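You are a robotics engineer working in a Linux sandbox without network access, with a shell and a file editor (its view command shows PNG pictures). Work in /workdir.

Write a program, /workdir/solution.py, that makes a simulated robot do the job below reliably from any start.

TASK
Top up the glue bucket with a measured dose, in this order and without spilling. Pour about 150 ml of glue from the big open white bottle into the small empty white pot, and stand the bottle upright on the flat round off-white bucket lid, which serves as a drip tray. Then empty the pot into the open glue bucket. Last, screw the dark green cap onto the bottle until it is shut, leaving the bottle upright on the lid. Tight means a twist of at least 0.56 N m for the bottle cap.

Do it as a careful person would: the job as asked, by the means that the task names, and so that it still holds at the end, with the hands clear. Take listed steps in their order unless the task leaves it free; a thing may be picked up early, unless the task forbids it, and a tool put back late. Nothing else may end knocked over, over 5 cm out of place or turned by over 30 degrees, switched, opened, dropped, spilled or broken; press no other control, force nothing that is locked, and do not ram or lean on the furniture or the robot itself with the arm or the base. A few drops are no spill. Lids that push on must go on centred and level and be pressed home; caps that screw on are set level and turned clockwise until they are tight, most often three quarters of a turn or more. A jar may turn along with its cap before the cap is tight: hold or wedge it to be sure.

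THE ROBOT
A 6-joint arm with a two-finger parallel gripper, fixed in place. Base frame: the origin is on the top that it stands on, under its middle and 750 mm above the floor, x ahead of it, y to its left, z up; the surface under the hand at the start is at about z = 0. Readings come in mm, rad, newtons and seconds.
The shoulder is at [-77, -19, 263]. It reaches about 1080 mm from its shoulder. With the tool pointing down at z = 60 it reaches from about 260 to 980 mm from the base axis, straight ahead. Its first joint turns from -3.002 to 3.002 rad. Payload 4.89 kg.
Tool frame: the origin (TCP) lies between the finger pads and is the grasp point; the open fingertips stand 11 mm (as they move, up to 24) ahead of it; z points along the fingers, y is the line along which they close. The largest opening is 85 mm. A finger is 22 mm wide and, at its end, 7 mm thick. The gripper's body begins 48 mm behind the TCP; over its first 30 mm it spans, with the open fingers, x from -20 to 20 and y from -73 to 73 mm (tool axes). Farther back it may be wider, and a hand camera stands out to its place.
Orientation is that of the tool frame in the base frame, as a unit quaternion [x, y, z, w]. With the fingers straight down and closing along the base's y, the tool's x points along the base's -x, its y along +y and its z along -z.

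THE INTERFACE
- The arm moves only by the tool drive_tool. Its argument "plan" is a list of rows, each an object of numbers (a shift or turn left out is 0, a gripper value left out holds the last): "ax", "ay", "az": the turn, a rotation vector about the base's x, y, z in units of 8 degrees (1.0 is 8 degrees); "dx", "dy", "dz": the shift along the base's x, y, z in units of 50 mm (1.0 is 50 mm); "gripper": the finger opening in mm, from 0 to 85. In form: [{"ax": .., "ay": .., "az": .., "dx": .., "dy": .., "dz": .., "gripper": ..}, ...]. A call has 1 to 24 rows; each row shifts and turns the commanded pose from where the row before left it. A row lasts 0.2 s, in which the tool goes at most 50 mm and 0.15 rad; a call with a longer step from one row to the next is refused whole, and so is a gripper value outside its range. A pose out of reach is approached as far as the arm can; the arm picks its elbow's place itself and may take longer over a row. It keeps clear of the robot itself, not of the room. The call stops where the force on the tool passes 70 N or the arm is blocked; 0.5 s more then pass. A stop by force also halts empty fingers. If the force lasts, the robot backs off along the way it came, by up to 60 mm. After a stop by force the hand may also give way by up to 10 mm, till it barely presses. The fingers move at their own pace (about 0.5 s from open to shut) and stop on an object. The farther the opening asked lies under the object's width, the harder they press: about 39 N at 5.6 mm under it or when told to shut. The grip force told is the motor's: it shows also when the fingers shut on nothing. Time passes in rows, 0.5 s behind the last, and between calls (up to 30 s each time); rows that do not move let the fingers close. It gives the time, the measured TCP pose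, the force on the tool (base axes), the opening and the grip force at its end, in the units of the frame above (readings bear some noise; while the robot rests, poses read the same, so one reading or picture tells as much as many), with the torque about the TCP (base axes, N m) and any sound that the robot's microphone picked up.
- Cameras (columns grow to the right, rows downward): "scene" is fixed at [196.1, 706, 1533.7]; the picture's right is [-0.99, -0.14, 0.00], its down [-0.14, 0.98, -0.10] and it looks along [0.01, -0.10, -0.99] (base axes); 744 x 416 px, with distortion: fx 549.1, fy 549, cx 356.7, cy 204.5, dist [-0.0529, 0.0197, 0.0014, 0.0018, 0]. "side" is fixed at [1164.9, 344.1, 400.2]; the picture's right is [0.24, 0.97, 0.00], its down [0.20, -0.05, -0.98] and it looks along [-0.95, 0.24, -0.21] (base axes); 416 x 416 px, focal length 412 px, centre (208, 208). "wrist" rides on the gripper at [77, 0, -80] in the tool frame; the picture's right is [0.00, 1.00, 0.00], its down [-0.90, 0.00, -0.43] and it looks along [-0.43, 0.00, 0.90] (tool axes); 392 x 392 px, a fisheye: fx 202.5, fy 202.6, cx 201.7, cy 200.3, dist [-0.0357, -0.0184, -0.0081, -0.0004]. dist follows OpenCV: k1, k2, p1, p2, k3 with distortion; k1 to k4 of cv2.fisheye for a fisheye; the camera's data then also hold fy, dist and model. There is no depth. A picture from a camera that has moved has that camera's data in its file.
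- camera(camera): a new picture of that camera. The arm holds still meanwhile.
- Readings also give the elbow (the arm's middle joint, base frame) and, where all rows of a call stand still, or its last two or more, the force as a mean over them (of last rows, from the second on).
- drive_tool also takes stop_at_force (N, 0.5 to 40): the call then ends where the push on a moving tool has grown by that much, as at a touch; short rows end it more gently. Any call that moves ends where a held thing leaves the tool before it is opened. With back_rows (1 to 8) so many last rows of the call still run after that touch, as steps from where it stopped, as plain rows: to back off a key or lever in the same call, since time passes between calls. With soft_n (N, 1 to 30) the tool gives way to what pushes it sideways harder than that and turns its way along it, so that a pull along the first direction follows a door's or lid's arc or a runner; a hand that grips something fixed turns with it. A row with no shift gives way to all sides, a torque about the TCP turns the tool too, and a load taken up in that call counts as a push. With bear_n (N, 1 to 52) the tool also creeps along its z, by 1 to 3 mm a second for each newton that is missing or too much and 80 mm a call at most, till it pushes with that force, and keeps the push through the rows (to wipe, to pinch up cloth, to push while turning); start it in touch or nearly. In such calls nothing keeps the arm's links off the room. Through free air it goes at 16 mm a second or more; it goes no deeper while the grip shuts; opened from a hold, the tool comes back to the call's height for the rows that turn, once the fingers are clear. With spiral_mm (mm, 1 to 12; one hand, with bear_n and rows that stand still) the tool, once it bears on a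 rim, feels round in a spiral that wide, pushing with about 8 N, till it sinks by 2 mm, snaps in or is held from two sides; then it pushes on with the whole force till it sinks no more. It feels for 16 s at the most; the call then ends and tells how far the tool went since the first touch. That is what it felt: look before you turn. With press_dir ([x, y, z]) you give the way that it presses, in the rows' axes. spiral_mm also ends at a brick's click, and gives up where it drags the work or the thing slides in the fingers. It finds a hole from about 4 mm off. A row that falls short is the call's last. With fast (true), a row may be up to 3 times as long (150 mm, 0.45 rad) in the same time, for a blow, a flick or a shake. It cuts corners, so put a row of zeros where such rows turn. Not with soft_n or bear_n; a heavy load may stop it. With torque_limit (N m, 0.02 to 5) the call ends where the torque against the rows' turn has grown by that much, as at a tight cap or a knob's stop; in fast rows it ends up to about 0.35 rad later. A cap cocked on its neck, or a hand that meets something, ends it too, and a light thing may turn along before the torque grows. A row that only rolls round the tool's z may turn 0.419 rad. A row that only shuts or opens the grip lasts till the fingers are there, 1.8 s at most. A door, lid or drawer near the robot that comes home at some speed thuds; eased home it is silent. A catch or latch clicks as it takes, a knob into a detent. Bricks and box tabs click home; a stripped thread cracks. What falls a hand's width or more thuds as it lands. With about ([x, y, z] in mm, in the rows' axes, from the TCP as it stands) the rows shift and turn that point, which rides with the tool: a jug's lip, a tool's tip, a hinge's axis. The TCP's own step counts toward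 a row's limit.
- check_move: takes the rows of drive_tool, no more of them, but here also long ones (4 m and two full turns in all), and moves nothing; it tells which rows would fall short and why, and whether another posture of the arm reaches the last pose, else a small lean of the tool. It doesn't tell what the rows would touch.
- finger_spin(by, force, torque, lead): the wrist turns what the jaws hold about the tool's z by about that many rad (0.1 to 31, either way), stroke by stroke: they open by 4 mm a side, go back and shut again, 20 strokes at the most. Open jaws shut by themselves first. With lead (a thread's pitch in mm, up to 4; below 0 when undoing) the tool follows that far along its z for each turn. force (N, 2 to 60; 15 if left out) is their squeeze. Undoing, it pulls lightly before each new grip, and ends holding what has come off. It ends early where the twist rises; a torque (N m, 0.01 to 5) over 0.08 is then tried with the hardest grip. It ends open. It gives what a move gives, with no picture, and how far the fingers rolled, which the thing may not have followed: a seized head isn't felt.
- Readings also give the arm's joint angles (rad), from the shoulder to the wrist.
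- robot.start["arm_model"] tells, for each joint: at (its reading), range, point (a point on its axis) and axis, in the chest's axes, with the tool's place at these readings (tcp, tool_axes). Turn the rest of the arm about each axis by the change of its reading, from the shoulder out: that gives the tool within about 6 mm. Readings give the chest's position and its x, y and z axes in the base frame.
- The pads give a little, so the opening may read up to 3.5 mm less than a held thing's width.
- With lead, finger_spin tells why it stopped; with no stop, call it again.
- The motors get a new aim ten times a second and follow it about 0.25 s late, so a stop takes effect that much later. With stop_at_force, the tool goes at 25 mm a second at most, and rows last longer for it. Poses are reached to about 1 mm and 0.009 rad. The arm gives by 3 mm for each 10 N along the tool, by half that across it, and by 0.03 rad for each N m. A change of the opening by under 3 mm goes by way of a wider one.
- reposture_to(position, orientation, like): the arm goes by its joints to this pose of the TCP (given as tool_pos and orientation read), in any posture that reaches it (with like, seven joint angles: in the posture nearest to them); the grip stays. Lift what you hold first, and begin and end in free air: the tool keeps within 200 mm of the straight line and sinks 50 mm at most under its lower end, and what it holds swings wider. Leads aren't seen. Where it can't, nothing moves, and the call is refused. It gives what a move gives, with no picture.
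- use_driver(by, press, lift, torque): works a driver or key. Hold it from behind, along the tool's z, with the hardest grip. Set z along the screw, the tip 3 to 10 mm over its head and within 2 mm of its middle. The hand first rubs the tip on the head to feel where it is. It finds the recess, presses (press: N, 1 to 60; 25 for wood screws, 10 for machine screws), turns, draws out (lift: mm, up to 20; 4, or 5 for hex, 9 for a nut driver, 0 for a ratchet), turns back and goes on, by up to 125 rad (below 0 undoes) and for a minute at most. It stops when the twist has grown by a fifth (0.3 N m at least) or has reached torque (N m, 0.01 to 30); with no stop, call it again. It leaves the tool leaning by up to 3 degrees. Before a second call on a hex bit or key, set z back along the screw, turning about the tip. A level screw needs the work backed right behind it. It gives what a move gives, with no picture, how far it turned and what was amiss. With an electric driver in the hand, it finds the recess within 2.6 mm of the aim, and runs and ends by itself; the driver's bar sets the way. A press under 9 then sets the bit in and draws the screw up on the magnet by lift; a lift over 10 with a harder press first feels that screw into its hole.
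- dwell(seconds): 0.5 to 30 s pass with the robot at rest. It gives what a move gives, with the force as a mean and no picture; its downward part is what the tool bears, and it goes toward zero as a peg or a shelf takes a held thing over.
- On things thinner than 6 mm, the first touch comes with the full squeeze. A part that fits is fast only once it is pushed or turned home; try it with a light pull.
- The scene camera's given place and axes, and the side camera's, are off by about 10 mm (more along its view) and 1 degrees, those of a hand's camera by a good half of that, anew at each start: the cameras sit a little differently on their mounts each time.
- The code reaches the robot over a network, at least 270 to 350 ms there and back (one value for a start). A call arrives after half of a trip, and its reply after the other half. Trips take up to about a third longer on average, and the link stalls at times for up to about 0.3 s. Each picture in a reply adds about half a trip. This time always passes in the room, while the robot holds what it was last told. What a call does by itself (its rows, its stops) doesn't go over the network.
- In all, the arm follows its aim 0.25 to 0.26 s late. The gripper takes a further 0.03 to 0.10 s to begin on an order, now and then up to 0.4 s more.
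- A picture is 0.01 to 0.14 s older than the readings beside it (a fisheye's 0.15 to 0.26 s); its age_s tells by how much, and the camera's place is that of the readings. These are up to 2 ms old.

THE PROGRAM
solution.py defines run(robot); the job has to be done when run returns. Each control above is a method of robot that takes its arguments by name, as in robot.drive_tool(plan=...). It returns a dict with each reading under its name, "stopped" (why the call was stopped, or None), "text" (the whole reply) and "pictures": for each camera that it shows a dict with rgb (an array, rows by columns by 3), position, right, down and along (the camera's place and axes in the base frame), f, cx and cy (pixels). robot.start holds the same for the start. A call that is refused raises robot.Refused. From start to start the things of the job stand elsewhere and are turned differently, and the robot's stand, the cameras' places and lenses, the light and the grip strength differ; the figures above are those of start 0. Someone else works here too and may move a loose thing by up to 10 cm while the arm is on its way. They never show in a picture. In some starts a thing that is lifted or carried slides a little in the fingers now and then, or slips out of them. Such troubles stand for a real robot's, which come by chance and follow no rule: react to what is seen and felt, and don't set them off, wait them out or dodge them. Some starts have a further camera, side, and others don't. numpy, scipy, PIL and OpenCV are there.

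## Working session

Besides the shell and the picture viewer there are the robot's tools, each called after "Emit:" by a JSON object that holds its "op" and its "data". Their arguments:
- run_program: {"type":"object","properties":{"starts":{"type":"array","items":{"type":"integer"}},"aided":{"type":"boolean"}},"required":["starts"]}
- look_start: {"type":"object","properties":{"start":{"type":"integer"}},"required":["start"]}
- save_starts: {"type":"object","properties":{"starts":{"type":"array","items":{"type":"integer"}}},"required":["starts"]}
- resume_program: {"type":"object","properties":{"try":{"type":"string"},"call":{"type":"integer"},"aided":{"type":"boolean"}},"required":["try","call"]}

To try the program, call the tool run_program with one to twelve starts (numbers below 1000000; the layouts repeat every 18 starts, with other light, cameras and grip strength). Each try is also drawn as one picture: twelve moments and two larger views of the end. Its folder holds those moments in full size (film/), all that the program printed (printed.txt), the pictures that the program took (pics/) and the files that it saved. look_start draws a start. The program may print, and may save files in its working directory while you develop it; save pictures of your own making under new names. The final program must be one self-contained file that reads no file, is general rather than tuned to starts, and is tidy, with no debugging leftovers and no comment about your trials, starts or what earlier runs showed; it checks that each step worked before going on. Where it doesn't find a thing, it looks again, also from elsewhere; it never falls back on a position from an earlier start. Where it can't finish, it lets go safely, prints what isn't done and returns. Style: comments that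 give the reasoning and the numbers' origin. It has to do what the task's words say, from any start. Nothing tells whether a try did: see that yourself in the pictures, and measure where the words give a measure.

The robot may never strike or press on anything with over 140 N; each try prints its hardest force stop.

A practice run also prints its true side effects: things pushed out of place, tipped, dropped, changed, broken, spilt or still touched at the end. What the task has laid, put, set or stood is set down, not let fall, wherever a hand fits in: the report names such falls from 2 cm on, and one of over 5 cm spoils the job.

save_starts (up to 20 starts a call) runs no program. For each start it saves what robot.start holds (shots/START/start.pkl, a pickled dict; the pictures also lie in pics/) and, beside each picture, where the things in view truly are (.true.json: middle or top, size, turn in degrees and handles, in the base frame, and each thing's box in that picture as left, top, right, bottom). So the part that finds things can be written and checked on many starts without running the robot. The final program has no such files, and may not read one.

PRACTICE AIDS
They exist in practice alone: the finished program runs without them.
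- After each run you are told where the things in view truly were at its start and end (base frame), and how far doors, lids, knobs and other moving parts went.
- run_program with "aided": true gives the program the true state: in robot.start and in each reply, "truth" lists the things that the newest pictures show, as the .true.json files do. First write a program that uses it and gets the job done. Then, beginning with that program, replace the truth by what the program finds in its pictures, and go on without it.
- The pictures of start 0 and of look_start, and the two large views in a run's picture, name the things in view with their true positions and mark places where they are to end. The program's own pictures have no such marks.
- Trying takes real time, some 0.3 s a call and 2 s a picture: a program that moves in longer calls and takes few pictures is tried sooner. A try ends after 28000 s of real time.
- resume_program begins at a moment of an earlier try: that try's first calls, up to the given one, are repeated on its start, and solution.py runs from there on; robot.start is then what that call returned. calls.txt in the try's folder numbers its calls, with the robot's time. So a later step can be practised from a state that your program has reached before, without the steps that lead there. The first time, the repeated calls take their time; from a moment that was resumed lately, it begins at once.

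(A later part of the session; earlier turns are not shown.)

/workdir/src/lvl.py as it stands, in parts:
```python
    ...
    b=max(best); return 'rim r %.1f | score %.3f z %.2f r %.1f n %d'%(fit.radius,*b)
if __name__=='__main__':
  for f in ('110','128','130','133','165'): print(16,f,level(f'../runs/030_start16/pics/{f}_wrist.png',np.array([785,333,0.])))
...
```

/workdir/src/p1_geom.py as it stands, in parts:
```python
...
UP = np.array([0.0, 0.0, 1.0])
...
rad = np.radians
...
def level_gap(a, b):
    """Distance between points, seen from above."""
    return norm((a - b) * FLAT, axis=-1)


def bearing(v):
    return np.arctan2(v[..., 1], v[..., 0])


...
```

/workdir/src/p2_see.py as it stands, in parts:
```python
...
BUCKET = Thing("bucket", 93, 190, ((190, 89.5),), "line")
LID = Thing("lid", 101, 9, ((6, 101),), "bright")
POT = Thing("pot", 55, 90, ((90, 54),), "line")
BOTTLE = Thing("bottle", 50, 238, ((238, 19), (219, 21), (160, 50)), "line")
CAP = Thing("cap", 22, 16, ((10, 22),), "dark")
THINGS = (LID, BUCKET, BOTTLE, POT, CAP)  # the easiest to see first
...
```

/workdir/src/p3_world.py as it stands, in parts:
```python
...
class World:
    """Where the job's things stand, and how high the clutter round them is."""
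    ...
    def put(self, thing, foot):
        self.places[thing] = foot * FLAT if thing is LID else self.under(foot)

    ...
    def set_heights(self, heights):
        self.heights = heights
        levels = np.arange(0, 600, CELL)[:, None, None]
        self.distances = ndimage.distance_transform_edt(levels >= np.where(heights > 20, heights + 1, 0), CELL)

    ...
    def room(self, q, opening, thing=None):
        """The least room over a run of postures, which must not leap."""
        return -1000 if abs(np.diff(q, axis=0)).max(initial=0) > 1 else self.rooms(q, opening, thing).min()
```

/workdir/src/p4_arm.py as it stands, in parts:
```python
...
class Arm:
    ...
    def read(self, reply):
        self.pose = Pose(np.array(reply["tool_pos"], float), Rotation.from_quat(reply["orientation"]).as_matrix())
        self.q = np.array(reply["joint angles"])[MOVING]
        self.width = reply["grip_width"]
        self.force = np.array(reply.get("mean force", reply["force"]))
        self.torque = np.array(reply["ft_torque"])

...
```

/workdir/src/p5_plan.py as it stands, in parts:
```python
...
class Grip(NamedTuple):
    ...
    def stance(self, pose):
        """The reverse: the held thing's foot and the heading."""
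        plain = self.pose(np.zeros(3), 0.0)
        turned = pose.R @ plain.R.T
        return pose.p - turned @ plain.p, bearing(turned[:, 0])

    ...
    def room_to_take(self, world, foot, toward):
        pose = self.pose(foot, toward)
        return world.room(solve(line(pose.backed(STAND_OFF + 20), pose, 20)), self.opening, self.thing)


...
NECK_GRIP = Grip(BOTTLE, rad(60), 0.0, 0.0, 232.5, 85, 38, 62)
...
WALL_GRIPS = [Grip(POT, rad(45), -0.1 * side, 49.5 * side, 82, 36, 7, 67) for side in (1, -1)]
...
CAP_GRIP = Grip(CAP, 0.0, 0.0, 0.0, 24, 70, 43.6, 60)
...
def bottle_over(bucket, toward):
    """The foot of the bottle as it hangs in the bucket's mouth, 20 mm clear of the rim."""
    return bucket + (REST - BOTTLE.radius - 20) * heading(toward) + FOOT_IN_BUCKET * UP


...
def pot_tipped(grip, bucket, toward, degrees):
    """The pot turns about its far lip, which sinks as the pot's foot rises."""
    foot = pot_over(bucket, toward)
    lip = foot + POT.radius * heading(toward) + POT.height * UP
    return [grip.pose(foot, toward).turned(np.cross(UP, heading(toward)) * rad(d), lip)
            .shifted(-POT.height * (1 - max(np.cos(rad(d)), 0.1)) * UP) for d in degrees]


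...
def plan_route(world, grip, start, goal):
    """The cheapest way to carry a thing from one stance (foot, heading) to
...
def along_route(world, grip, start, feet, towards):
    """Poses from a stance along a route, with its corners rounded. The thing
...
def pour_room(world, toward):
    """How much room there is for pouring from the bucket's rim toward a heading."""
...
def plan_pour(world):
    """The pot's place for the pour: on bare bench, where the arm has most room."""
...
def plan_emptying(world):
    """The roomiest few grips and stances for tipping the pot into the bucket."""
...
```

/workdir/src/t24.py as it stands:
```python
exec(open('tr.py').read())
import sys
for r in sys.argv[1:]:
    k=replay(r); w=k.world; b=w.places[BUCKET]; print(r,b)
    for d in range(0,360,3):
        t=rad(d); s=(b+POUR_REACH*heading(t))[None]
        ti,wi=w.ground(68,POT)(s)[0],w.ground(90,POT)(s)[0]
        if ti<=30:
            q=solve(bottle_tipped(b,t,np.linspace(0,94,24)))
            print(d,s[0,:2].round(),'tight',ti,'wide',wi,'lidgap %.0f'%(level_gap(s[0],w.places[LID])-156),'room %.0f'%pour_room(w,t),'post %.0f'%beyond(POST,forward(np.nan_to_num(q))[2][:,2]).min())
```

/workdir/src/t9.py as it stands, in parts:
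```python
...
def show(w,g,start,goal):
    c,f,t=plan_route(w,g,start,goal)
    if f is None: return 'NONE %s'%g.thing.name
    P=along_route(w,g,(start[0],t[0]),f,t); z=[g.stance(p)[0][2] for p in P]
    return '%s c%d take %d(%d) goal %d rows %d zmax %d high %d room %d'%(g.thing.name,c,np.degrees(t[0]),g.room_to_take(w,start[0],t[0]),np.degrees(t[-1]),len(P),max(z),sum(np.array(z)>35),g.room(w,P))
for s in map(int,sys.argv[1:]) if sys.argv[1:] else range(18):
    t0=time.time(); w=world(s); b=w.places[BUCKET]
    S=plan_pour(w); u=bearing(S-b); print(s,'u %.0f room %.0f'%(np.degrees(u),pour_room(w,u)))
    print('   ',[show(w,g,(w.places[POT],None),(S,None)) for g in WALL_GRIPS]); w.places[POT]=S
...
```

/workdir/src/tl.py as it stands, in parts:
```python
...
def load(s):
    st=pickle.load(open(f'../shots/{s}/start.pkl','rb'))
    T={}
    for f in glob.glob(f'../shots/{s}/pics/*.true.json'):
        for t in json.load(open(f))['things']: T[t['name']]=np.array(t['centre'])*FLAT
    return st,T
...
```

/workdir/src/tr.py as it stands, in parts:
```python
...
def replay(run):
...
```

View /workdir/runs/049_start115/pics/000_scene.png

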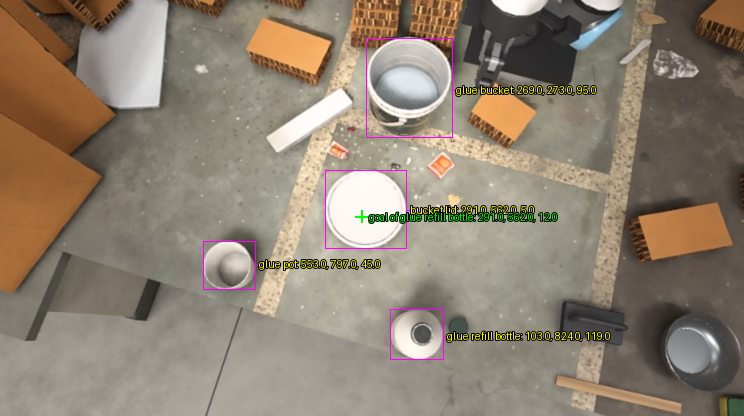

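```bash
cd /workdir/src; python t24.py 047_start115; cat ../runs/048_start7/printed.txt | head -60; cat xf.py; grep -n -m12 -E "TIP|STOP|Trouble" ../runs/047_start115/printed.txt
```

```text
047_start115 [267.9 270.9   0. ]
15 [551. 347.] tight 30.0 wide 195.0 lidgap 182 room -1000 post -45
18 [547. 361.] tight 30.0 wide 195.0 lidgap 169 room -1000 post -40
21 [541. 376.] tight 30.0 wide 30.0 lidgap 156 room -1000 post -33
24 [536. 390.] tight 30.0 wide 30.0 lidgap 143 room -1000 post -25
27 [529. 404.] tight 30.0 wide 30.0 lidgap 130 room -1000 post -14
30 [522. 417.] tight 30.0 wide 30.0 lidgap 117 room -1000 post -1
33 [514. 430.] tight 30.0 wide 30.0 lidgap 103 room -1000 post 9
36 [505. 443.] tight 30.0 wide 30.0 lidgap 89 room -1000 post 14
39 [496. 455.] tight 30.0 wide 30.0 lidgap 75 room -1000 post 17
42 [486. 467.] tight 30.0 wide 30.0 lidgap 61 room -1000 post 19
45 [475. 478.] tight 30.0 wide 30.0 lidgap 47 room -1000 post 21
48 [464. 489.] tight 30.0 wide 30.0 lidgap 33 room -1000 post 23
51 [452. 499.] tight 0.0 wide 30.0 lidgap 18 room 15 post 24
54 [440. 508.] tight 9.0 wide 10.0 lidgap 3 room 15 post 24
57 [427. 517.] tight 9.0 wide 10.0 lidgap -11 room 17 post 24
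60 [414. 525.] tight 9.0 wide 9.0 lidgap -26 room 18 post 24
63 [401. 532.] tight 9.0 wide 10.0 lidgap -41 room 20 post 24
66 [387. 539.] tight 9.0 wide 9.0 lidgap -56 room 22 post 24
69 [373. 544.] tight 9.0 wide 9.0 lidgap -71 room 22 post 24
72 [358. 550.] tight 9.0 wide 9.0 lidgap -87 room 21 post 24
75 [344. 554.] tight 9.0 wide 9.0 lidgap -102 room 21 post 25
78 [329. 558.] tight 9.0 wide 9.0 lidgap -117 room 20 post 25
81 [314. 560.] tight 9.0 wide 9.0 lidgap -132 room 20 post 24
84 [299. 562.] tight 9.0 wide 9.0 lidgap -148 room 20 post 23
87 [283. 564.] tight 9.0 wide 9.0 lidgap -149 room 20 post 22
90 [268. 564.] tight 9.0 wide 9.0 lidgap -134 room 20 post 20
93 [253. 564.] tight 9.0 wide 9.0 lidgap -118 room 19 post 19
96 [237. 562.] tight 9.0 wide 9.0 lidgap -103 room 18 post 18
99 [222. 560.] tight 9.0 wide 9.0 lidgap -88 room 17 post 17
102 [207. 558.] tight 9.0 wide 9.0 lidgap -73 room 15 post 15
105 [192. 554.] tight 9.0 wide 9.0 lidgap -58 room 13 post 13
108 [177. 550.] tight 9.0 wide 9.0 lidgap -43 room 10 post 10
111 [163. 544.] tight 9.0 wide 9.0 lidgap -28 room 8 post 8
114 [149. 539.] tight 9.0 wide 9.0 lidgap -13 room 5 post 5
117 [135. 532.] tight 9.0 wide 9.0 lidgap 2 room 2 post 2
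120 [121. 525.] tight 0.0 wide 9.0 lidgap 17 room -2 post -2
123 [108. 517.] tight 0.0 wide 9.0 lidgap 31 room -5 post -5
126 [ 96. 508.] tight 0.0 wide 0.0 lidgap 46 room -9 post -9
129 [ 84. 499.] tight 0.0 wide 10.0 lidgap 60 room -12 post -12
132 [ 72. 489.] tight 0.0 wide 0.0 lidgap 74 room -15 post -15
135 [ 61. 478.] tight 0.0 wide 0.0 lidgap 88 room -18 post -18
138 [ 50. 467.] tight 0.0 wide 0.0 lidgap 102 room -21 post -21
141 [ 40. 455.] tight 0.0 wide 10.0 lidgap 116 room -25 post -25
144 [ 31. 443.] tight 0.0 wide 0.0 lidgap 129 room -30 post -30
147 [ 22. 430.] tight 0.0 wide 0.0 lidgap 142 room -35 post -35
150 [ 14. 417.] tight 0.0 wide 0.0 lidgap 155 room -40 post -40
153 [  7. 404.] tight 0.0 wide 0.0 lidgap 168 room -44 post -44
156 [  0. 390.] tight 0.0 wide 90.0 lidgap 181 room -48 post -48
159 [ -6. 376.] tight 0.0 wide 120.0 lidgap 193 room -53 post -53
2.2 0.40:None 0.45:None 0.50:None 0.55:-0.50(6.0) 0.60:-0.40(5.0) 0.65:-0.36(4.0) 0.70:-0.34(6.0) 0.80:-0.32(8.0) 0.90:-0.30(6.0) 1.00:-0.30(7.0) 1.10:-0.30(7.0) 1.20:-0.30(4.0) 1.30:-0.34(9.0) 1.35:-0.36(6.0) 1.40:-0.44(4.0) 1.45:None
1.9 0.40:None 0.45:None 0.50:-0.62(5.0) 0.55:-0.48(3.0) 0.60:-0.40(6.0) 0.65:-0.36(6.0) 0.70:-0.34(8.0) 0.80:-0.32(10.0) 0.90:-0.30(10.0) 1.00:-0.30(12.0) 1.10:-0.30(12.0) 1.20:-0.30(7.0) 1.30:-0.32(3.0) 1.35:-0.36(8.0) 1.40:None 1.45:None
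import re
def run(robot):
    arm = Arm(robot)
    for q3 in (2.2, 1.9):
        out = []
        for q1 in (0.4, 0.45, 0.5, 0.55, 0.6, 0.65, 0.7, 0.8, 0.9, 1.0, 1.1, 1.2, 1.3, 1.35, 1.4, 1.45):
            q2s = np.arange(-0.2, -0.63, -0.02)
            qs = np.array([[(q1 + arm.q[0]) / 2, 0, 1.6, 1.6, 1.57, arm.q[5]], [q1, 0, q3 - 0.3, 1.6, 1.57, arm.q[5]]] + [[q1, q2, q3, 1.8, 1.57, arm.q[5]] for q2 in q2s])
            P = poses_of(qs); plan = []
            for a, b in zip([arm.pose] + P, P):
                step = np.append(turn_between(a.R, b.R) / rad(8), (b.p - a.p) / 50)
                plan.append(dict(zip(("ax", "ay", "az", "dx", "dy", "dz"), step.round(6).tolist())))
            t = str(robot.check_move(plan=plan).get('would fall short'))
            m = re.search(r'\(row (\d+).*?short by ([\d.]+)', t)
            out.append('%.2f:%s' % (q1, '%.2f(%s)' % (q2s[int(m[1]) - 3], m[2]) if m else t[:8]))
        print(q3, ' '.join(out))
23:# 63 touch<set_down<fetch_pot 12 {'stop_at_force': 4} p [ 95.6 568.1  88.3] F [-0.6 -0.1 -0.1] T [-0.07  0.   -0.01] w 7.3 q6 -2.31 STOP stopped in row 10: the force on the tool changed by as much as was asked; the commanded po
57:# TIP peak 89.37 brink 84.90 poured 0.0
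59:# 149 tip_bottle<tip_bottle<dose 12  p [200.4 396.3 371.7] F [ 2.7 -4.4 -9.6] T [-0.12 -0.07  0.03] w 36.7 q6 1.71 STOP the arm fell short
61:Trouble while trying to pour 150 ml into the pot: the arm fell short.
65:# 161 touch<set_down<let_go 12 {'stop_at_force': 4} p [272.8 536.5 249.1] F [-0.7  0.  -8.5] T [-0.02  0.03  0.02] w 36.7 q6 0.32 STOP stopped in row 5: the force on the tool changed by as much as was asked; the commanded pos
100:# TIP peak 89.37 brink 84.90 poured 0.0
102:# 204 tip_bottle<tip_bottle<dose 12  p [200.3 396.9 371.5] F [ 2.  -4.3 -9.1] T [-0.11  0.04 -0.09] w 37.6 q6 1.72 STOP the arm fell short
104:Trouble while trying to pour 150 ml into the pot: the arm fell short.
108:# 217 touch<set_down<let_go 12 {'stop_at_force': 4} p [271.6 522.4 248.1] F [ 0.7  0.2 -8.9] T [-0.11 -0.01  0.03] w 36.3 q6 0.41 STOP stopped in row 6: the force on the tool changed by as much as was asked; the commanded pos
143:# TIP peak 89.37 brink 84.90 poured 0.0
147:# 270 tip_bottle<tip_bottle<dose 22  p [195.5 406.9 365.5] F [ 2.2 -3.1 -7.4] T [0.22 0.06 0.04] w 36.3 q6 1.78 STOP the arm fell short
148:Trouble while trying to pour 150 ml into the pot: the arm fell short.
```

```bash
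cd /workdir/src; ls -d ../runs/*_start1[23] ../runs/*_start1[4567]; cat > t25.py <<'E'
exec(open('tr.py').read())
import sys,pickle,os
os.makedirs('../worlds',exist_ok=True)
for r in sys.argv[1:]:
    try:
        w=replay(r).world
        pickle.dump(({t.name:p for t,p in w.places.items()},w.heights,w.bench),open(f'../worlds/{r}.pkl','wb')); print(r,{t.name:p[:2].round() for t,p in w.places.items()})
    except Exception as e: print(r,'ERR',repr(e))
E
nproc; (for s in 108 109 110 111 112 113 114 115 116 117 118 119; do echo 047_start$s; done; echo 046_start14; echo 046_start15; echo 046_start17; echo 045_start16) | xargs -P4 -n1 python t25.py
```

```text
../runs/002_start16
../runs/003_start16
../runs/004_start16
../runs/005_start16
../runs/006_start16
../runs/007_start16
../runs/008_start16
../runs/027_start14
../runs/028_start12
../runs/028_start13
../runs/028_start14
../runs/028_start16
../runs/029_start14
../runs/029_start16
../runs/030_start16
../runs/031_start16
../runs/032_start16
../runs/033_start16
../runs/034_start16
../runs/041_start16
../runs/042_start16
../runs/043_start16
../runs/045_start16
../runs/046_start14
../runs/046_start15
../runs/046_start17
2
047_start108 {'lid': array([288., 659.]), 'bucket': array([318., 321.]), 'bottle': array([284., 852.]), 'pot': array([617., 677.]), 'cap': array([ 51., 828.])}
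047_start111 {'lid': array([280., 620.]), 'bucket': array([269., 321.]), 'bottle': array([198., 786.]), 'pot': array([441., 861.]), 'cap': array([  1., 828.])}
047_start110 {'lid': array([278., 620.]), 'bucket': array([267., 321.]), 'bottle': array([135., 880.]), 'pot': array([388., 830.]), 'cap': array([ -2., 828.])}
047_start109 {'lid': array([ 493., -240.]), 'bucket': array([713., -37.]), 'bottle': array([ 695., -521.]), 'pot': array([ 341., -412.]), 'cap': array([ 545., -585.])}
047_start112 {'lid': array([280., 621.]), 'bucket': array([269., 321.]), 'bottle': array([223., 821.]), 'pot': array([484., 674.]), 'cap': array([  1., 828.])}
047_start114 {'lid': array([281., 619.]), 'bucket': array([270., 320.]), 'bottle': array([119., 892.]), 'pot': array([454., 874.]), 'cap': array([  2., 827.])}
047_start113 {'lid': array([216., 856.]), 'bucket': array([269., 322.]), 'bottle': array([ 35., 657.]), 'pot': array([543., 861.]), 'cap': array([  1., 828.])}
047_start115 {'lid': array([290., 562.]), 'bucket': array([268., 271.]), 'bottle': array([103., 824.]), 'pot': array([551., 796.]), 'cap': array([  1., 778.])}
047_start116 {'lid': array([280., 621.]), 'bucket': array([269., 322.]), 'bottle': array([208., 856.]), 'pot': array([477., 668.]), 'cap': array([  1., 829.])}
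047_start117 {'lid': array([282., 620.]), 'bucket': array([270., 321.]), 'bottle': array([279., 830.]), 'pot': array([550., 736.]), 'cap': array([  3., 828.])}
047_start119 {'lid': array([280., 622.]), 'bucket': array([268., 323.]), 'bottle': array([141., 843.]), 'pot': array([549., 694.]), 'cap': array([  0., 830.])}
047_start118 {'lid': array([331., 623.]), 'bucket': array([319., 323.]), 'bottle': array([162., 823.]), 'pot': array([541., 864.]), 'cap': array([ 51., 831.])}
045_start16 ERR FileNotFoundError(2, 'No such file or directory')
046_start14 {'lid': array([238., 732.]), 'bucket': array([268., 271.]), 'bottle': array([ 37., 650.]), 'pot': array([592., 655.]), 'cap': array([  1., 778.])}
046_start15 {'lid': array([281., 622.]), 'bucket': array([269., 322.]), 'bottle': array([ 73., 681.]), 'pot': array([472., 744.]), 'cap': array([  1., 829.])}
046_start17 {'lid': array([250., 620.]), 'bucket': array([268., 322.]), 'bottle': array([157., 854.]), 'pot': array([504., 868.]), 'cap': array([ -1., 829.])}
```

```bash
cd /workdir/src; python t25.py 028_start12 028_start13 029_start16 034_start16 028_start16 2>&1 | cut -c1-220; cat > t26.py <<'E'
exec(open('tr.py').read())
import sys,pickle,os,time
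def world(r):
    pl,h,bench=pickle.load(open(f'../worlds/{r}.pkl','rb')); w=World(); w.set_heights(h); w.bench=bench
    for t in THINGS: w.places[t]=pl[t.name]
    return w
def show(w,g,start,goal):
    c,f,t=plan_route(w,g,start,goal)
    if f is None: return 'NONE %s'%g.thing.name
    P=along_route(w,g,(start[0],t[0]),f,t); z=[g.stance(p)[0][2] for p in P]
    return '%s c%d take %d(%d) goal %d rows %d zmax %d high %d room %d'%(g.thing.name,c,np.degrees(t[0]),g.room_to_take(w,start[0],t[0]),np.degrees(t[-1]),len(P),max(z),sum(np.array(z)>40),g.room(w,P))
if __name__=='__main__':
  for r in sys.argv[1:] or sorted(f[:-4] for f in os.listdir('../worlds')):
    t0=time.time(); w=world(r); b=w.places[BUCKET]
    try: S=plan_pour(w)
    except Trouble as e: print(r,e); continue
    u=bearing(S-b); print(r,'u %.0f room'%np.degrees(u),[round(pour_room(w,u+rad(d))) for d in (-3,-1.5,0,1.5,3)],'lidgap %.0f'%(level_gap(S,w.places[LID])-156))
    print('   ',[show(w,g,(w.places[POT],None),(S,None)) for g in WALL_GRIPS]); w.places[POT]=S
    print('   ',show(w,NECK_GRIP,(w.places[BOTTLE],None),(bottle_over(b,u),u)),'|',show(w,NECK_GRIP,(bottle_over(b,u),u),(w.places[LID]+9*UP,None)))
    w.put(BOTTLE,w.places[LID]); E=plan_emptying(w); g,goal=E[0]
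    print('   ',show(w,g,(S,None),goal),round(g.room(w,pot_tipped(g,b,goal[1],np.linspace(0,110,20)))),'|',show(w,CAP_GRIP,(w.places[CAP],None),(w.places[BOTTLE]+238*UP,None)),'%.1fs'%(time.time()-t0))
E
python t26.py
```

```text
028_start12 {'lid': array([330., 620.]), 'bucket': array([317., 322.]), 'bottle': array([286., 874.]), 'pot': array([695., 761.]), 'cap': array([ 51., 830.])}
028_start13 {'lid': array([398., 642.]), 'bucket': array([268., 324.]), 'bottle': array([211., 823.]), 'pot': array([602., 792.]), 'cap': array([  2., 829.])}
029_start16 {'lid': array([520., 180.]), 'bucket': array([531., 478.]), 'bottle': array([707., 140.]), 'pot': array([560., -57.]), 'cap': array([800., -27.])}
034_start16 ERR FileNotFoundError(2, 'No such file or directory')
028_start16 {'lid': array([519., 181.]), 'bucket': array([534., 479.]), 'bottle': array([706., 139.]), 'pot': array([557., -56.]), 'cap': array([798., -29.])}
028_start12 u 150 room [22, 22, 22, 23, 20] lidgap 151
    ['pot c1427 take 29(27) goal -19 rows 32 zmax 28 high 0 room 27', 'pot c1379 take 340(33) goal 290 rows 36 zmax 28 high 0 room 32']
    bottle c2670 take 440(80) goal 510 rows 45 zmax 221 high 15 room 25 | bottle c2311 take 150(11) goal 160 rows 31 zmax 221 high 17 room 34
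    pot c2102 take 340(60) goal 360 rows 18 zmax 221 high 12 room 34 35 | cap c3062 take 230(47) goal 190 rows 29 zmax 278 high 15 room 24 3.1s
028_start13 u 132 room [20, 20, 20, 20, 19] lidgap 185
    ['pot c1188 take 20(45) goal 20 rows 27 zmax 28 high 0 room 36', 'pot c1165 take 340(43) goal 330 rows 26 zmax 27 high 0 room 43']
    bottle c2457 take 162(31) goal 132 rows 33 zmax 220 high 16 room 31 | bottle c2352 take 130(8) goal 150 rows 33 zmax 221 high 17 room 31
    pot c1828 take 690(62) goal 700 rows 22 zmax 221 high 13 room 51 47 | cap c3153 take 170(47) goal 150 rows 28 zmax 278 high 14 room 22 2.9s
028_start16 u -30 room [19, 19, 20, 18, -1000] lidgap 152
    ['pot c1743 take 80(62) goal 50 rows 31 zmax 29 high 0 room 25', 'pot c1778 take 270(50) goal 340 rows 30 zmax 28 high 0 room 26']
    bottle c2414 take -20(66) goal -30 rows 22 zmax 220 high 12 room 27 | bottle c2534 take 330(8) goal 330 rows 20 zmax 221 high 15 room 27
    pot c2778 take 490(62) goal 540 rows 28 zmax 221 high 15 room 46 49 | cap c3143 take 290(47) goal 280 rows 29 zmax 278 high 15 room 24 2.8s
029_start16 u -30 room [26, 27, 28, 23, 7] lidgap 149
    ['pot c1711 take 80(62) goal 40 rows 29 zmax 28 high 0 room 25', 'pot c1726 take 280(50) goal 350 rows 28 zmax 29 high 0 room 25']
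    bottle c2333 take -20(67) goal -30 rows 23 zmax 221 high 12 room 27 | bottle c2491 take 330(22) goal 340 rows 25 zmax 221 high 17 room 27
    pot c5090 take 460(53) goal 700 rows 56 zmax 221 high 35 room 7 55 | cap c3140 take 290(47) goal 280 rows 29 zmax 278 high 15 room 23 2.8s
046_start14 u 66 room [20, 21, 22, 22, 22] lidgap 88
    ['pot c512 take 10(62) goal -19 rows 12 zmax 19 high 0 room 50', 'pot c503 take 310(52) goal 280 rows 12 zmax 19 high 0 room 52']
    bottle c3354 take 196(58) goal 66 rows 47 zmax 221 high 25 room 22 | bottle c3356 take 70(-1000) goal 170 rows 46 zmax 221 high 27 room 24
    pot c3098 take 180(45) goal 140 rows 27 zmax 221 high 18 room 27 29 | cap c3061 take 190(24) goal 170 rows 24 zmax 278 high 15 room 26 2.7s
046_start15 u 132 room [22, 22, 20, 19, 18] lidgap 67
    ['pot c1000 take 350(51) goal 210 rows 32 zmax 28 high 0 room 50', 'pot c1204 take 320(52) goal 330 rows 30 zmax 29 high 0 room 36']
    bottle c2406 take 192(56) goal 132 rows 36 zmax 221 high 17 room 50 | bottle c2371 take 130(13) goal 170 rows 29 zmax 221 high 19 room 34
    pot c1828 take 690(62) goal 700 rows 21 zmax 221 high 13 room 51 51 | cap c3563 take 250(47) goal 190 rows 31 zmax 278 high 15 room 21 2.7s
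046_start17 u 132 room [21, 21, 20, 18, 17] lidgap 39
    ['pot c1087 take 70(57) goal 210 rows 33 zmax 28 high 0 room 41', 'pot c1064 take 10(62) goal -30 rows 28 zmax 27 high 0 room 50']
    bottle c2733 take 162(28) goal 132 rows 34 zmax 220 high 16 room 28 | bottle c2338 take 130(23) goal 170 rows 28 zmax 221 high 19 room 44
    pot c1828 take 690(62) goal 700 rows 21 zmax 221 high 13 room 51 41 | cap c3679 take 170(47) goal 160 rows 31 zmax 278 high 19 room 16 2.8s
047_start108 u 141 room [39, 39, 39, 39, 37] lidgap 94
    ['pot c1118 take 29(41) goal 20 rows 31 zmax 28 high 0 room 46', 'pot c1086 take 330(47) goal 300 rows 31 zmax 27 high 0 room 50']
    bottle c2671 take 451(69) goal 501 rows 34 zmax 221 high 13 room 25 | bottle c2253 take 140(23) goal 170 rows 26 zmax 221 high 17 room 48
    pot c1840 take 690(62) goal 710 rows 21 zmax 221 high 13 room 51 53 | cap c3208 take 220(22) goal 190 rows 27 zmax 278 high 15 room 24 2.8s
047_start109 u -78 room [27, 27, 28, 29, 27] lidgap 137
    ['pot c893 take 29(62) goal 10 rows 23 zmax 19 high 0 room 50', 'pot c888 take 230(50) goal 310 rows 21 zmax 19 high 0 room 50']
    bottle c2546 take -68(85) goal -78 rows 31 zmax 220 high 14 room 28 | bottle c2500 take 280(20) goal 290 rows 24 zmax 221 high 16 room 27
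    pot c4749 take 420(52) goal 660 rows 56 zmax 221 high 37 room 13 55 | cap c3144 take 239(47) goal 230 rows 29 zmax 278 high 15 room 24 2.6s
047_start110 u 126 room [21, 21, 20, 20, 20] lidgap 37
    ['pot c856 take 140(50) goal 250 rows 26 zmax 28 high 0 room 50', 'pot c864 take 20(62) goal -9 rows 26 zmax 28 high 0 room 50']
    bottle c2802 take 456(85) goal 486 rows 42 zmax 221 high 16 room 25 | bottle c2338 take 130(13) goal 170 rows 27 zmax 221 high 19 room 34
    pot c1897 take 690(62) goal 700 rows 22 zmax 221 high 13 room 51 43 | cap c3794 take 180(47) goal 170 rows 29 zmax 278 high 20 room 10 2.0s
047_start111 u 126 room [23, 22, 22, 21, 21] lidgap 38
    ['pot c990 take 90(59) goal 220 rows 31 zmax 28 high 0 room 50', 'pot c1036 take 40(60) goal -9 rows 28 zmax 27 high 0 room 40']
    bottle c2517 take 166(35) goal 126 rows 30 zmax 220 high 16 room 35 | bottle c2336 take 130(23) goal 170 rows 27 zmax 221 high 19 room 44
    pot c1897 take 690(62) goal 700 rows 22 zmax 221 high 13 room 51 51 | cap c3794 take 180(47) goal 170 rows 29 zmax 278 high 20 room 10 2.0s
047_start112 u 126 room [23, 22, 22, 22, 21] lidgap 38
    ['pot c900 take 20(53) goal 20 rows 28 zmax 28 high 0 room 40', 'pot c901 take 340(47) goal 330 rows 28 zmax 28 high 0 room 50']
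    bottle c2631 take 156(28) goal 126 rows 32 zmax 221 high 16 room 28 | bottle c2345 take 130(24) goal 170 rows 27 zmax 221 high 19 room 44
    pot c1897 take 690(62) goal 700 rows 22 zmax 221 high 13 room 51 51 | cap c3791 take 180(47) goal 170 rows 29 zmax 278 high 20 room 9 1.9s
047_start113 u 99 room [22, 22, 22, 22, 22] lidgap 89
    ['pot c806 take 40(51) goal -140 rows 39 zmax 19 high 0 room 50', 'pot c782 take 0(62) goal -169 rows 37 zmax 19 high 0 room 51']
    bottle c2556 take 199(61) goal 99 rows 36 zmax 221 high 19 room 27 | bottle c2877 take 100(11) goal 90 rows 45 zmax 221 high 17 room 22
    pot c1828 take 340(53) goal 340 rows 26 zmax 221 high 13 room 51 39 | NONE cap 2.0s
047_start114 u 126 room [21, 21, 22, 22, 21] lidgap 38
    ['pot c945 take 40(62) goal 29 rows 18 zmax 28 high 0 room 58', 'pot c928 take 20(62) goal -30 rows 27 zmax 19 high 0 room 50']
    bottle c2746 take 456(88) goal 486 rows 44 zmax 221 high 16 room 25 | bottle c2343 take 130(13) goal 170 rows 27 zmax 221 high 19 room 34
    pot c1897 take 690(62) goal 700 rows 22 zmax 221 high 13 room 51 51 | cap c3790 take 180(47) goal 170 rows 29 zmax 278 high 20 room 9 2.1s
047_start115 u 51 room [-1000, 14, 15, 15, 15] lidgap 18
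    ['pot c784 take 40(62) goal -19 rows 19 zmax 28 high 0 room 51', 'pot c792 take 0(62) goal -69 rows 21 zmax 28 high 0 room 50']
    bottle c3942 take 171(33) goal 51 rows 49 zmax 220 high 21 room 12 | bottle c3258 take 50(-1000) goal 170 rows 35 zmax 221 high 25 room 21
    pot c2712 take 640(41) goal 690 rows 27 zmax 221 high 19 room 38 34 | cap c3117 take 210(47) goal 190 rows 31 zmax 278 high 15 room 26 1.9s
047_start116 u 126 room [23, 23, 22, 22, 22] lidgap 38
    ['pot c866 take 10(62) goal 10 rows 15 zmax 28 high 0 room 51', 'pot c878 take 330(50) goal 320 rows 17 zmax 28 high 0 room 49']
    bottle c2695 take 456(74) goal 486 rows 33 zmax 220 high 14 room 25 | bottle c2338 take 130(24) goal 170 rows 27 zmax 221 high 19 room 45
    pot c1897 take 690(62) goal 700 rows 22 zmax 221 high 13 room 51 51 | cap c3791 take 180(47) goal 170 rows 29 zmax 278 high 20 room 9 1.9s
047_start117 u 126 room [21, 22, 22, 22, 22] lidgap 38
    ['pot c1072 take 29(42) goal 20 rows 23 zmax 27 high 0 room 46', 'pot c995 take 0(62) goal -40 rows 26 zmax 27 high 0 room 50']
    bottle c2812 take 156(30) goal 126 rows 35 zmax 221 high 17 room 30 | bottle c2333 take 130(13) goal 170 rows 27 zmax 221 high 19 room 34
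    pot c1897 take 690(62) goal 700 rows 22 zmax 221 high 13 room 51 51 | cap c3791 take 180(47) goal 170 rows 29 zmax 278 high 20 room 9 2.1s
047_start118 u 132 room [36, 37, 37, 37, 37] lidgap 67
    ['pot c1091 take 40(49) goal 20 rows 23 zmax 28 high 0 room 51', 'pot c1063 take 10(52) goal -30 rows 27 zmax 28 high 0 room 50']
    bottle c2601 take 161(29) goal 131 rows 35 zmax 221 high 16 room 29 | bottle c2338 take 130(20) goal 170 rows 26 zmax 221 high 17 room 44
    pot c1988 take 690(62) goal 710 rows 18 zmax 221 high 12 room 50 53 | cap c3368 take 140(47) goal 119 rows 29 zmax 278 high 15 room 22 2.1s
047_start119 u 126 room [23, 22, 22, 22, 21] lidgap 38
    ['pot c954 take 10(60) goal 10 rows 18 zmax 28 high 0 room 51', 'pot c957 take 320(51) goal 320 rows 18 zmax 28 high 0 room 51']
    bottle c2675 take 166(30) goal 126 rows 37 zmax 220 high 16 room 30 | bottle c2337 take 130(24) goal 170 rows 27 zmax 221 high 19 room 45
    pot c1897 take 690(62) goal 700 rows 22 zmax 221 high 13 room 51 51 | cap c3793 take 180(47) goal 170 rows 29 zmax 278 high 20 room 10 1.8s
```

```bash
cd /workdir; sed -n 140,160p runs/047_start115/printed.txt | cut -c1-260; echo ----; grep -n "" runs/047_start111/printed.txt | sed -n 48,90p | cut -c1-260; sed -n 40,75p runs/047_start111/calls.txt | cut -c1-120
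```

```text
# 255 go<settle<fill_pot 1  p [260.  286.  372.3] F [  0.2   0.2 -11.6] T [ 0.04 -0.02 -0.03] w 36.3 q6 0.63 
# 256 go<settle<fill_pot 1  p [259.7 285.7 372.2] F [ -0.7  -0.1 -11.9] T [ 0.01  0.04 -0.02] w 36.3 q6 0.63 
#      spot pot fish [129.4 529.2   0. ] d [ 0.2 -0.2] sh 0.92 r 53.7 ok 
# TIP peak 89.37 brink 84.90 poured 0.0
# 258 go<tip_bottle<tip_bottle 3  p [250.1 303.3 372.3] F [  0.    0.4 -12. ] T [ 0.01 -0.01  0.01] w 36.3 q6 0.69 
# 261 tip_bottle<tip_bottle<dose 12  p [183.4 427.8 357.4] F [ 2.7 -5.2 -6.5] T [-0.19  0.02 -0.04] w 36.3 q6 1.94 
# 267 tip_bottle<tip_bottle<dose 24  p [147.6 495.2 279.1] F [ 0.9 -2.1 -2.3] T [ 0.14  0.12 -0.03] w 36.3 q6 2.34 
# 270 tip_bottle<tip_bottle<dose 22  p [195.5 406.9 365.5] F [ 2.2 -3.1 -7.4] T [0.22 0.06 0.04] w 36.3 q6 1.78 STOP the arm fell short
Trouble while trying to pour 150 ml into the pot: the arm fell short.
#    truth {}
#    truth {}
# 272 back_out<let_go<let_go 28  p [195.5 406.9 365.5] F [ 2.5 -2.9 -8. ] T [0.16 0.1  0.  ] w 36.3 q6 1.78 STOP the arm fell short
Trouble in letting go: the arm fell short.
# 274 back_out<let_go<let_go 13  p [229.3 457.2 322.2] F [-0.3 -0.2 -0.6] T [ 0.05 -0.01  0.02] w 0.0 q6 1.19 STOP stopped in row 7: the held thing left the tool; the commanded pose is now the measured one
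Trouble in letting go: stopped in row 7: the held thing left the tool; the commanded pose is now the measured one.
# 276 retreat<release<let_go 2  p [229.2 457.  362.4] F [-0.2  0.8 -0.4] T [ 0.01 -0.01 -0.02] w 0.0 q6 1.19 
# 277 grip<release<let_go 1  p [229.3 457.  362.3] F [-0.   0.2  0.2] T [0.03 0.04 0.01] w 85.4 q6 1.19 
# 279 retreat<release<let_go 5  p [287.4 420.7 448.5] F [-0.6  0.  -0.4] T [ 0.   -0.03  0.01] w 85.4 q6 1.04 
#      spot bottle fish [244.8 418.8   0. ] d [-43.1  26.5] sh 0.50 r 20.3 no 
Looking for the bottle from elsewhere.
# 282 travel_to<travel<seek 7  p [319.5 376.9 438. ] F [ 0.   0.4 -0.1] T [0.   0.05 0.01] w 85.4 q6 1.20 
----
48:# 92 go<check_slide<fill_pot 1  p [199.2 772.4 260.3] F [  0.2   0.7 -11. ] T [-0.02 -0.02  0.01] w 36.6 q6 0.84 
49:#      spot bucket scene [269.4 321.1   0. ] d [0.4 0.3] sh 1.00 r 93.6 ok 
50:#      spot pot fish [ 67.1 533.6   0. ] d [ 6.6 -1.2] sh 0.47 r 58.7 no 
51:#      spot pot scene [ 62.9 536.7   0. ] d [2.5 1.9] sh 0.94 r 54.0 ok 
52:# 100 carry<fill_pot 28  p [256.1 334.9 453.8] F [  0.1  -0.2 -11.9] T [-0.01 -0.05  0.  ] w 36.6 q6 0.60 
53:# 104 touch<fill_pot 6 {'stop_at_force': 6} p [256.1 334.6 371.9] F [  0.3  -0.6 -12. ] T [-0.02 -0.03 -0.01] w 36.6 q6 0.60 
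54:# 106 go<settle<fill_pot 1  p [256.  334.7 372.1] F [  0.   -0.3 -11.4] T [0.01 0.03 0.04] w 36.6 q6 0.60 
55:# 107 go<settle<fill_pot 1  p [257.9 333.  372.9] F [  0.1  -0.2 -11.4] T [ 0.01 -0.04  0.03] w 36.6 q6 0.59 
56:# 137 rest 30 [  0.07   0.02 -11.43] [-0.05  0.    0.04] 36.6
57:#      spot pot fish [ 61.9 539.    0. ] d [1.4 4.2] sh 0.90 r 52.7 ok 
58:# TIP peak 89.37 brink 84.90 poured 0.0
59:# 140 go<tip_bottle<tip_bottle 3  p [243.2 347.7 373.3] F [ -0.5   0.6 -10.7] T [ 0.    0.   -0.03] w 36.6 q6 0.64 
60:# 143 tip_bottle<tip_bottle<dose 12  p [142.6 448.9 358.5] F [ 4.8 -5.  -6.3] T [-0.02 -0.02  0.1 ] w 36.6 q6 1.75 
61:# 149 tip_bottle<tip_bottle<dose 24  p [ 91.1 502.7 281.9] F [ 2.1 -3.2 -2.9] T [-0.05 -0.02 -0.02] w 36.6 q6 2.18 
62:# 155 tip_bottle<tip_bottle<dose 22  p [244.2 347.1 376.7] F [ 0.5  0.7 -0.2] T [-0.01 -0.01  0.03] w 0.0 q6 0.64 STOP stopped in row 22: the held thing left the tool; the commanded pose is now the measured on
63:Trouble while trying to pour 150 ml into the pot: stopped in row 22: the held thing left the tool; the commanded pose is now the measured one.
64:#    truth {}
65:#    truth {}
66:# 157 retreat<release<let_go 2  p [244.1 347.2 376.8] F [-0.6 -0.1  0.6] T [ 0.   -0.01  0.02] w 0.0 q6 0.63 STOP stopped in row 1: the held thing left the tool; the commanded pose is now the measured one
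67:# 158 retreat<release<let_go 2  p [245.1 348.3 416.1] F [-0.1 -0.4 -0.4] T [0.   0.01 0.  ] w 0.0 q6 0.64 
68:# 160 grip<release<let_go 1  p [245.2 348.3 415.7] F [ 0.2 -0.2 -0.2] T [ 0.01  0.02 -0.03] w 85.2 q6 0.64 
69:# 162 retreat<release<let_go 5  p [309.1 277.2 471. ] F [0.2 0.5 0.3] T [-0.02  0.    0.  ] w 85.2 q6 0.45 
70:#      spot bottle fish [156.  446.9   0. ] d [-88.5  98.4] sh 0.53 r 24.6 no 
71:Looking for the bottle from elsewhere.
72:# 165 travel_to<travel<seek 11  p [292.5 364.7 437.9] F [ 0.5  0.9 -0.2] T [ 0.   -0.01  0.02] w 85.2 q6 1.18 
73:#      spot bottle fish [118.1 441.3   0. ] d [-126.3   92.8] sh 0.54 r 16.3 no 
74:#      spot bottle scene [169.4 475.6   0. ] d [-75.  127.1] sh 0.63 r 17.0 no 
75:# 174 travel_to<travel<seek 25  p [231.7 396.3 438.9] F [ 0.3  0.2 -0.3] T [-0.03 -0.02 -0.01] w 85.2 q6 -1.81 
76:#      spot bottle fish [150.6 423.4   0. ] d [-93.8  74.9] sh 0.59 r 19.5 no 
77:#      spot bottle scene [169.2 475.8   0. ] d [-75.2 127.3] sh 0.60 r 16.8 no 
78:# 177 travel_to<travel<seek 4  p [227.3 397.  526.6] F [ 0.1 -0.5  0.5] T [-0.01 -0.01  0.  ] w 85.2 q6 -1.80 
79:#      spot bottle fish [148.1 495.9   0. ] d [-96.3 147.4] sh 0.59 r 15.3 no 
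80:#      spot bottle scene [148.4 531.6   0. ] d [-96.1 183.1] sh 0.52 r 20.2 no 
81:# 185 travel_to<travel<seek 25  p [295.5 362.9 527.9] F [ 0.2 -0.7 -0.5] T [-0.02  0.03  0.01] w 85.2 q6 1.18 
82:#      spot bottle fish [121.9 427.    0. ] d [-122.5   78.5] sh 0.56 r 19.2 no 
83:#      spot bottle scene [148.4 526.7   0. ] d [-96.  178.2] sh 0.53 r 16.7 no 
84:# 189 travel_to<travel<seek 4  p [288.8 363.8 639.4] F [ 0.1  0.2 -0.1] T [-0.04  0.01 -0.02] w 85.2 q6 1.18 
85:#      spot bottle fish [78.5 58.7  0. ] d [-165.9 -289.8] sh 0.64 r 21.0 ok 
86:# 196 travel_to<travel<approach 23  p [ 16.1 127.7 286. ] F [ 0.8 -0.4 -0.4] T [-0.02  0.03  0.02] w 85.2 q6 -0.31 
87:#      spot lid scene [280.5 618.6   0. ] d [ 0.2 -1.3] sh 1.00 r 101.5 ok 
88:#      spot bucket fish [270.  319.8   0. ] d [ 0.9 -1. ] sh 0.32 r 91.0 no 
89:#      spot bucket scene [269.  321.6   0. ] d [-0.   0.8] sh 0.94 r 93.2 ok 
90:#      spot pot scene [ 62.  535.4   0. ] d [ 0.1 -3.7] sh 0.97 r 53.8 ok 
40 76.2 s drive_tool
41 76.6 s camera
42 77.9 s drive_tool
43 79.0 s drive_tool
44 82.2 s drive_tool
45 83.2 s drive_tool
46 84.3 s drive_tool
47 86.3 s drive_tool
48 88.2 s drive_tool
49 90.5 s drive_tool
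50 91.7 s drive_tool
51 92.0 s camera
52 92.5 s camera
53 98.6 s drive_tool
54 100.3 s drive_tool
55 104.4 s drive_tool
56 105.5 s drive_tool
57 106.6 s drive_tool
58 137.4 s dwell
59 137.8 s camera
60 139.5 s drive_tool
61 142.9 s drive_tool
62 148.7 s drive_tool
63 154.6 s drive_tool
64 155.0 s camera
65 155.6 s camera
66 156.8 s drive_tool
67 158.0 s drive_tool
68 159.7 s drive_tool
69 161.5 s drive_tool
70 161.9 s camera
71 165.3 s drive_tool
72 165.7 s camera
73 166.5 s camera
74 172.5 s drive_tool
75 173.7 s drive_tool
```

```bash
cd /workdir; grep -H "left the tool" runs/04[4-7]_start*/printed.txt | grep "# " | grep -v "retreat<" | cut -c1-170; echo; grep -H -E "^Trouble|^Look|^Not done|^Turning" runs/047_start1{08,09,10,12,13,14,16,17,18,19}/printed.txt | cut -c6-190
```

```text
runs/046_start14/printed.txt:# 404 push<twist_cap<tighten_cap 6  p [233.9 731.5 274.6] F [-0.2 -5.3 54.6] T [-0.08  0.06  0.03] w 24.0 q6 -1.75 STOP stopped in row 6: the
runs/046_start17/printed.txt:# 98 carry<fill_pot 6  p [174.3 767.8 260.7] F [-0.5 -0.1 -0.1] T [ 0.04  0.   -0.02] w 0.0 q6 0.69 STOP stopped in row 6: the held thing lef
runs/046_start2/printed.txt:# 225 carry<stand_bottle 12  p [222.3 524.  261.1] F [0.4 0.6 0.9] T [ 0.01  0.   -0.02] w 0.0 q6 -0.38 STOP stopped in row 7: the held thing 
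runs/047_start108/printed.txt:# 338 carry<stand_bottle 10  p [313.8 680.5 261.2] F [ 0.1  0.4 -0.9] T [ 0.01 -0.01 -0.02] w 0.0 q6 -2.75 STOP stopped in row 10: the held 
runs/047_start109/printed.txt:# 80 carry<fill_pot 13  p [ 640.8 -442.8  253.6] F [-0.5  0.3  0.1] T [0.02 0.01 0.05] w 0.0 q6 -2.89 STOP stopped in row 7: the held thing 
runs/047_start111/printed.txt:# 155 tip_bottle<tip_bottle<dose 22  p [244.2 347.1 376.7] F [ 0.5  0.7 -0.2] T [-0.01 -0.01  0.03] w 0.0 q6 0.64 STOP stopped in row 22: th
runs/047_start112/printed.txt:# 87 carry<fill_pot 10  p [237.7 615.3 257.9] F [ 0.4 -0.5 -0.8] T [-0.01 -0.01  0.01] w 0.0 q6 0.48 STOP stopped in row 10: the held thing 
runs/047_start114/printed.txt:# 298 back_out<stand_bottle 30  p [160.8 730.6 264.6] F [ 0.5  0.  -0.8] T [ 0.01 -0.03  0.01] w 0.2 q6 1.36 STOP stopped in row 6: the held
runs/047_start115/printed.txt:# 274 back_out<let_go<let_go 13  p [229.3 457.2 322.2] F [-0.3 -0.2 -0.6] T [ 0.05 -0.01  0.02] w 0.0 q6 1.19 STOP stopped in row 7: the hel

047_start108/printed.txt:Trouble while trying to stand the bottle on the lid: the bottle has slid down in the fingers.
047_start108/printed.txt:Trouble while trying to stand the bottle on the lid: the bottle has slipped.
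047_start108/printed.txt:Trouble while trying to stand the bottle on the lid: the lid has been moved.
047_start108/printed.txt:Trouble while trying to stand the bottle on the lid: the lid has been moved.
047_start108/printed.txt:Trouble while trying to stand the bottle on the lid: the bottle isn't where it was.
047_start108/printed.txt:Trouble while trying to stand the bottle on the lid: the lid has been moved.
047_start108/printed.txt:Trouble while trying to stand the bottle on the lid: stopped in row 10: the held thing left the tool; the commanded pose is now the measured one.
047_start109/printed.txt:Trouble while trying to pour 150 ml into the pot: stopped in row 7: the held thing left the tool; the commanded pose is now the measured one.
047_start112/printed.txt:Trouble while trying to pour 150 ml into the pot: stopped in row 10: the held thing left the tool; the commanded pose is now the measured one.
047_start112/printed.txt:Looking for the bottle from elsewhere.
047_start112/printed.txt:Trouble while trying to stand the bottle on the lid: the bottle has slid down in the fingers.
047_start112/printed.txt:Trouble while trying to screw the cap on tight: the cap took only 0.56 N m.
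047_start112/printed.txt:Trouble while trying to screw the cap on tight: a fingertip is sliding off the cap.
047_start112/printed.txt:Trouble while trying to screw the cap on tight: a fingertip is sliding off the cap.
047_start113/printed.txt:Trouble while trying to pour 150 ml into the pot: the pot isn't where it was.
047_start114/printed.txt:Trouble while trying to pour 150 ml into the pot: the pot doesn't stand where the stream will fall.
047_start114/printed.txt:Trouble while trying to pour 150 ml into the pot: the fingers have not got the pot.
047_start114/printed.txt:Trouble while trying to stand the bottle on the lid: stopped in row 6: the held thing left the tool; the commanded pose is now the measured one.
047_start116/printed.txt:Trouble while trying to pour 150 ml into the pot: the bottle has slipped.
047_start116/printed.txt:Trouble while trying to stand the bottle on the lid: the bottle has slid down in the fingers.
```

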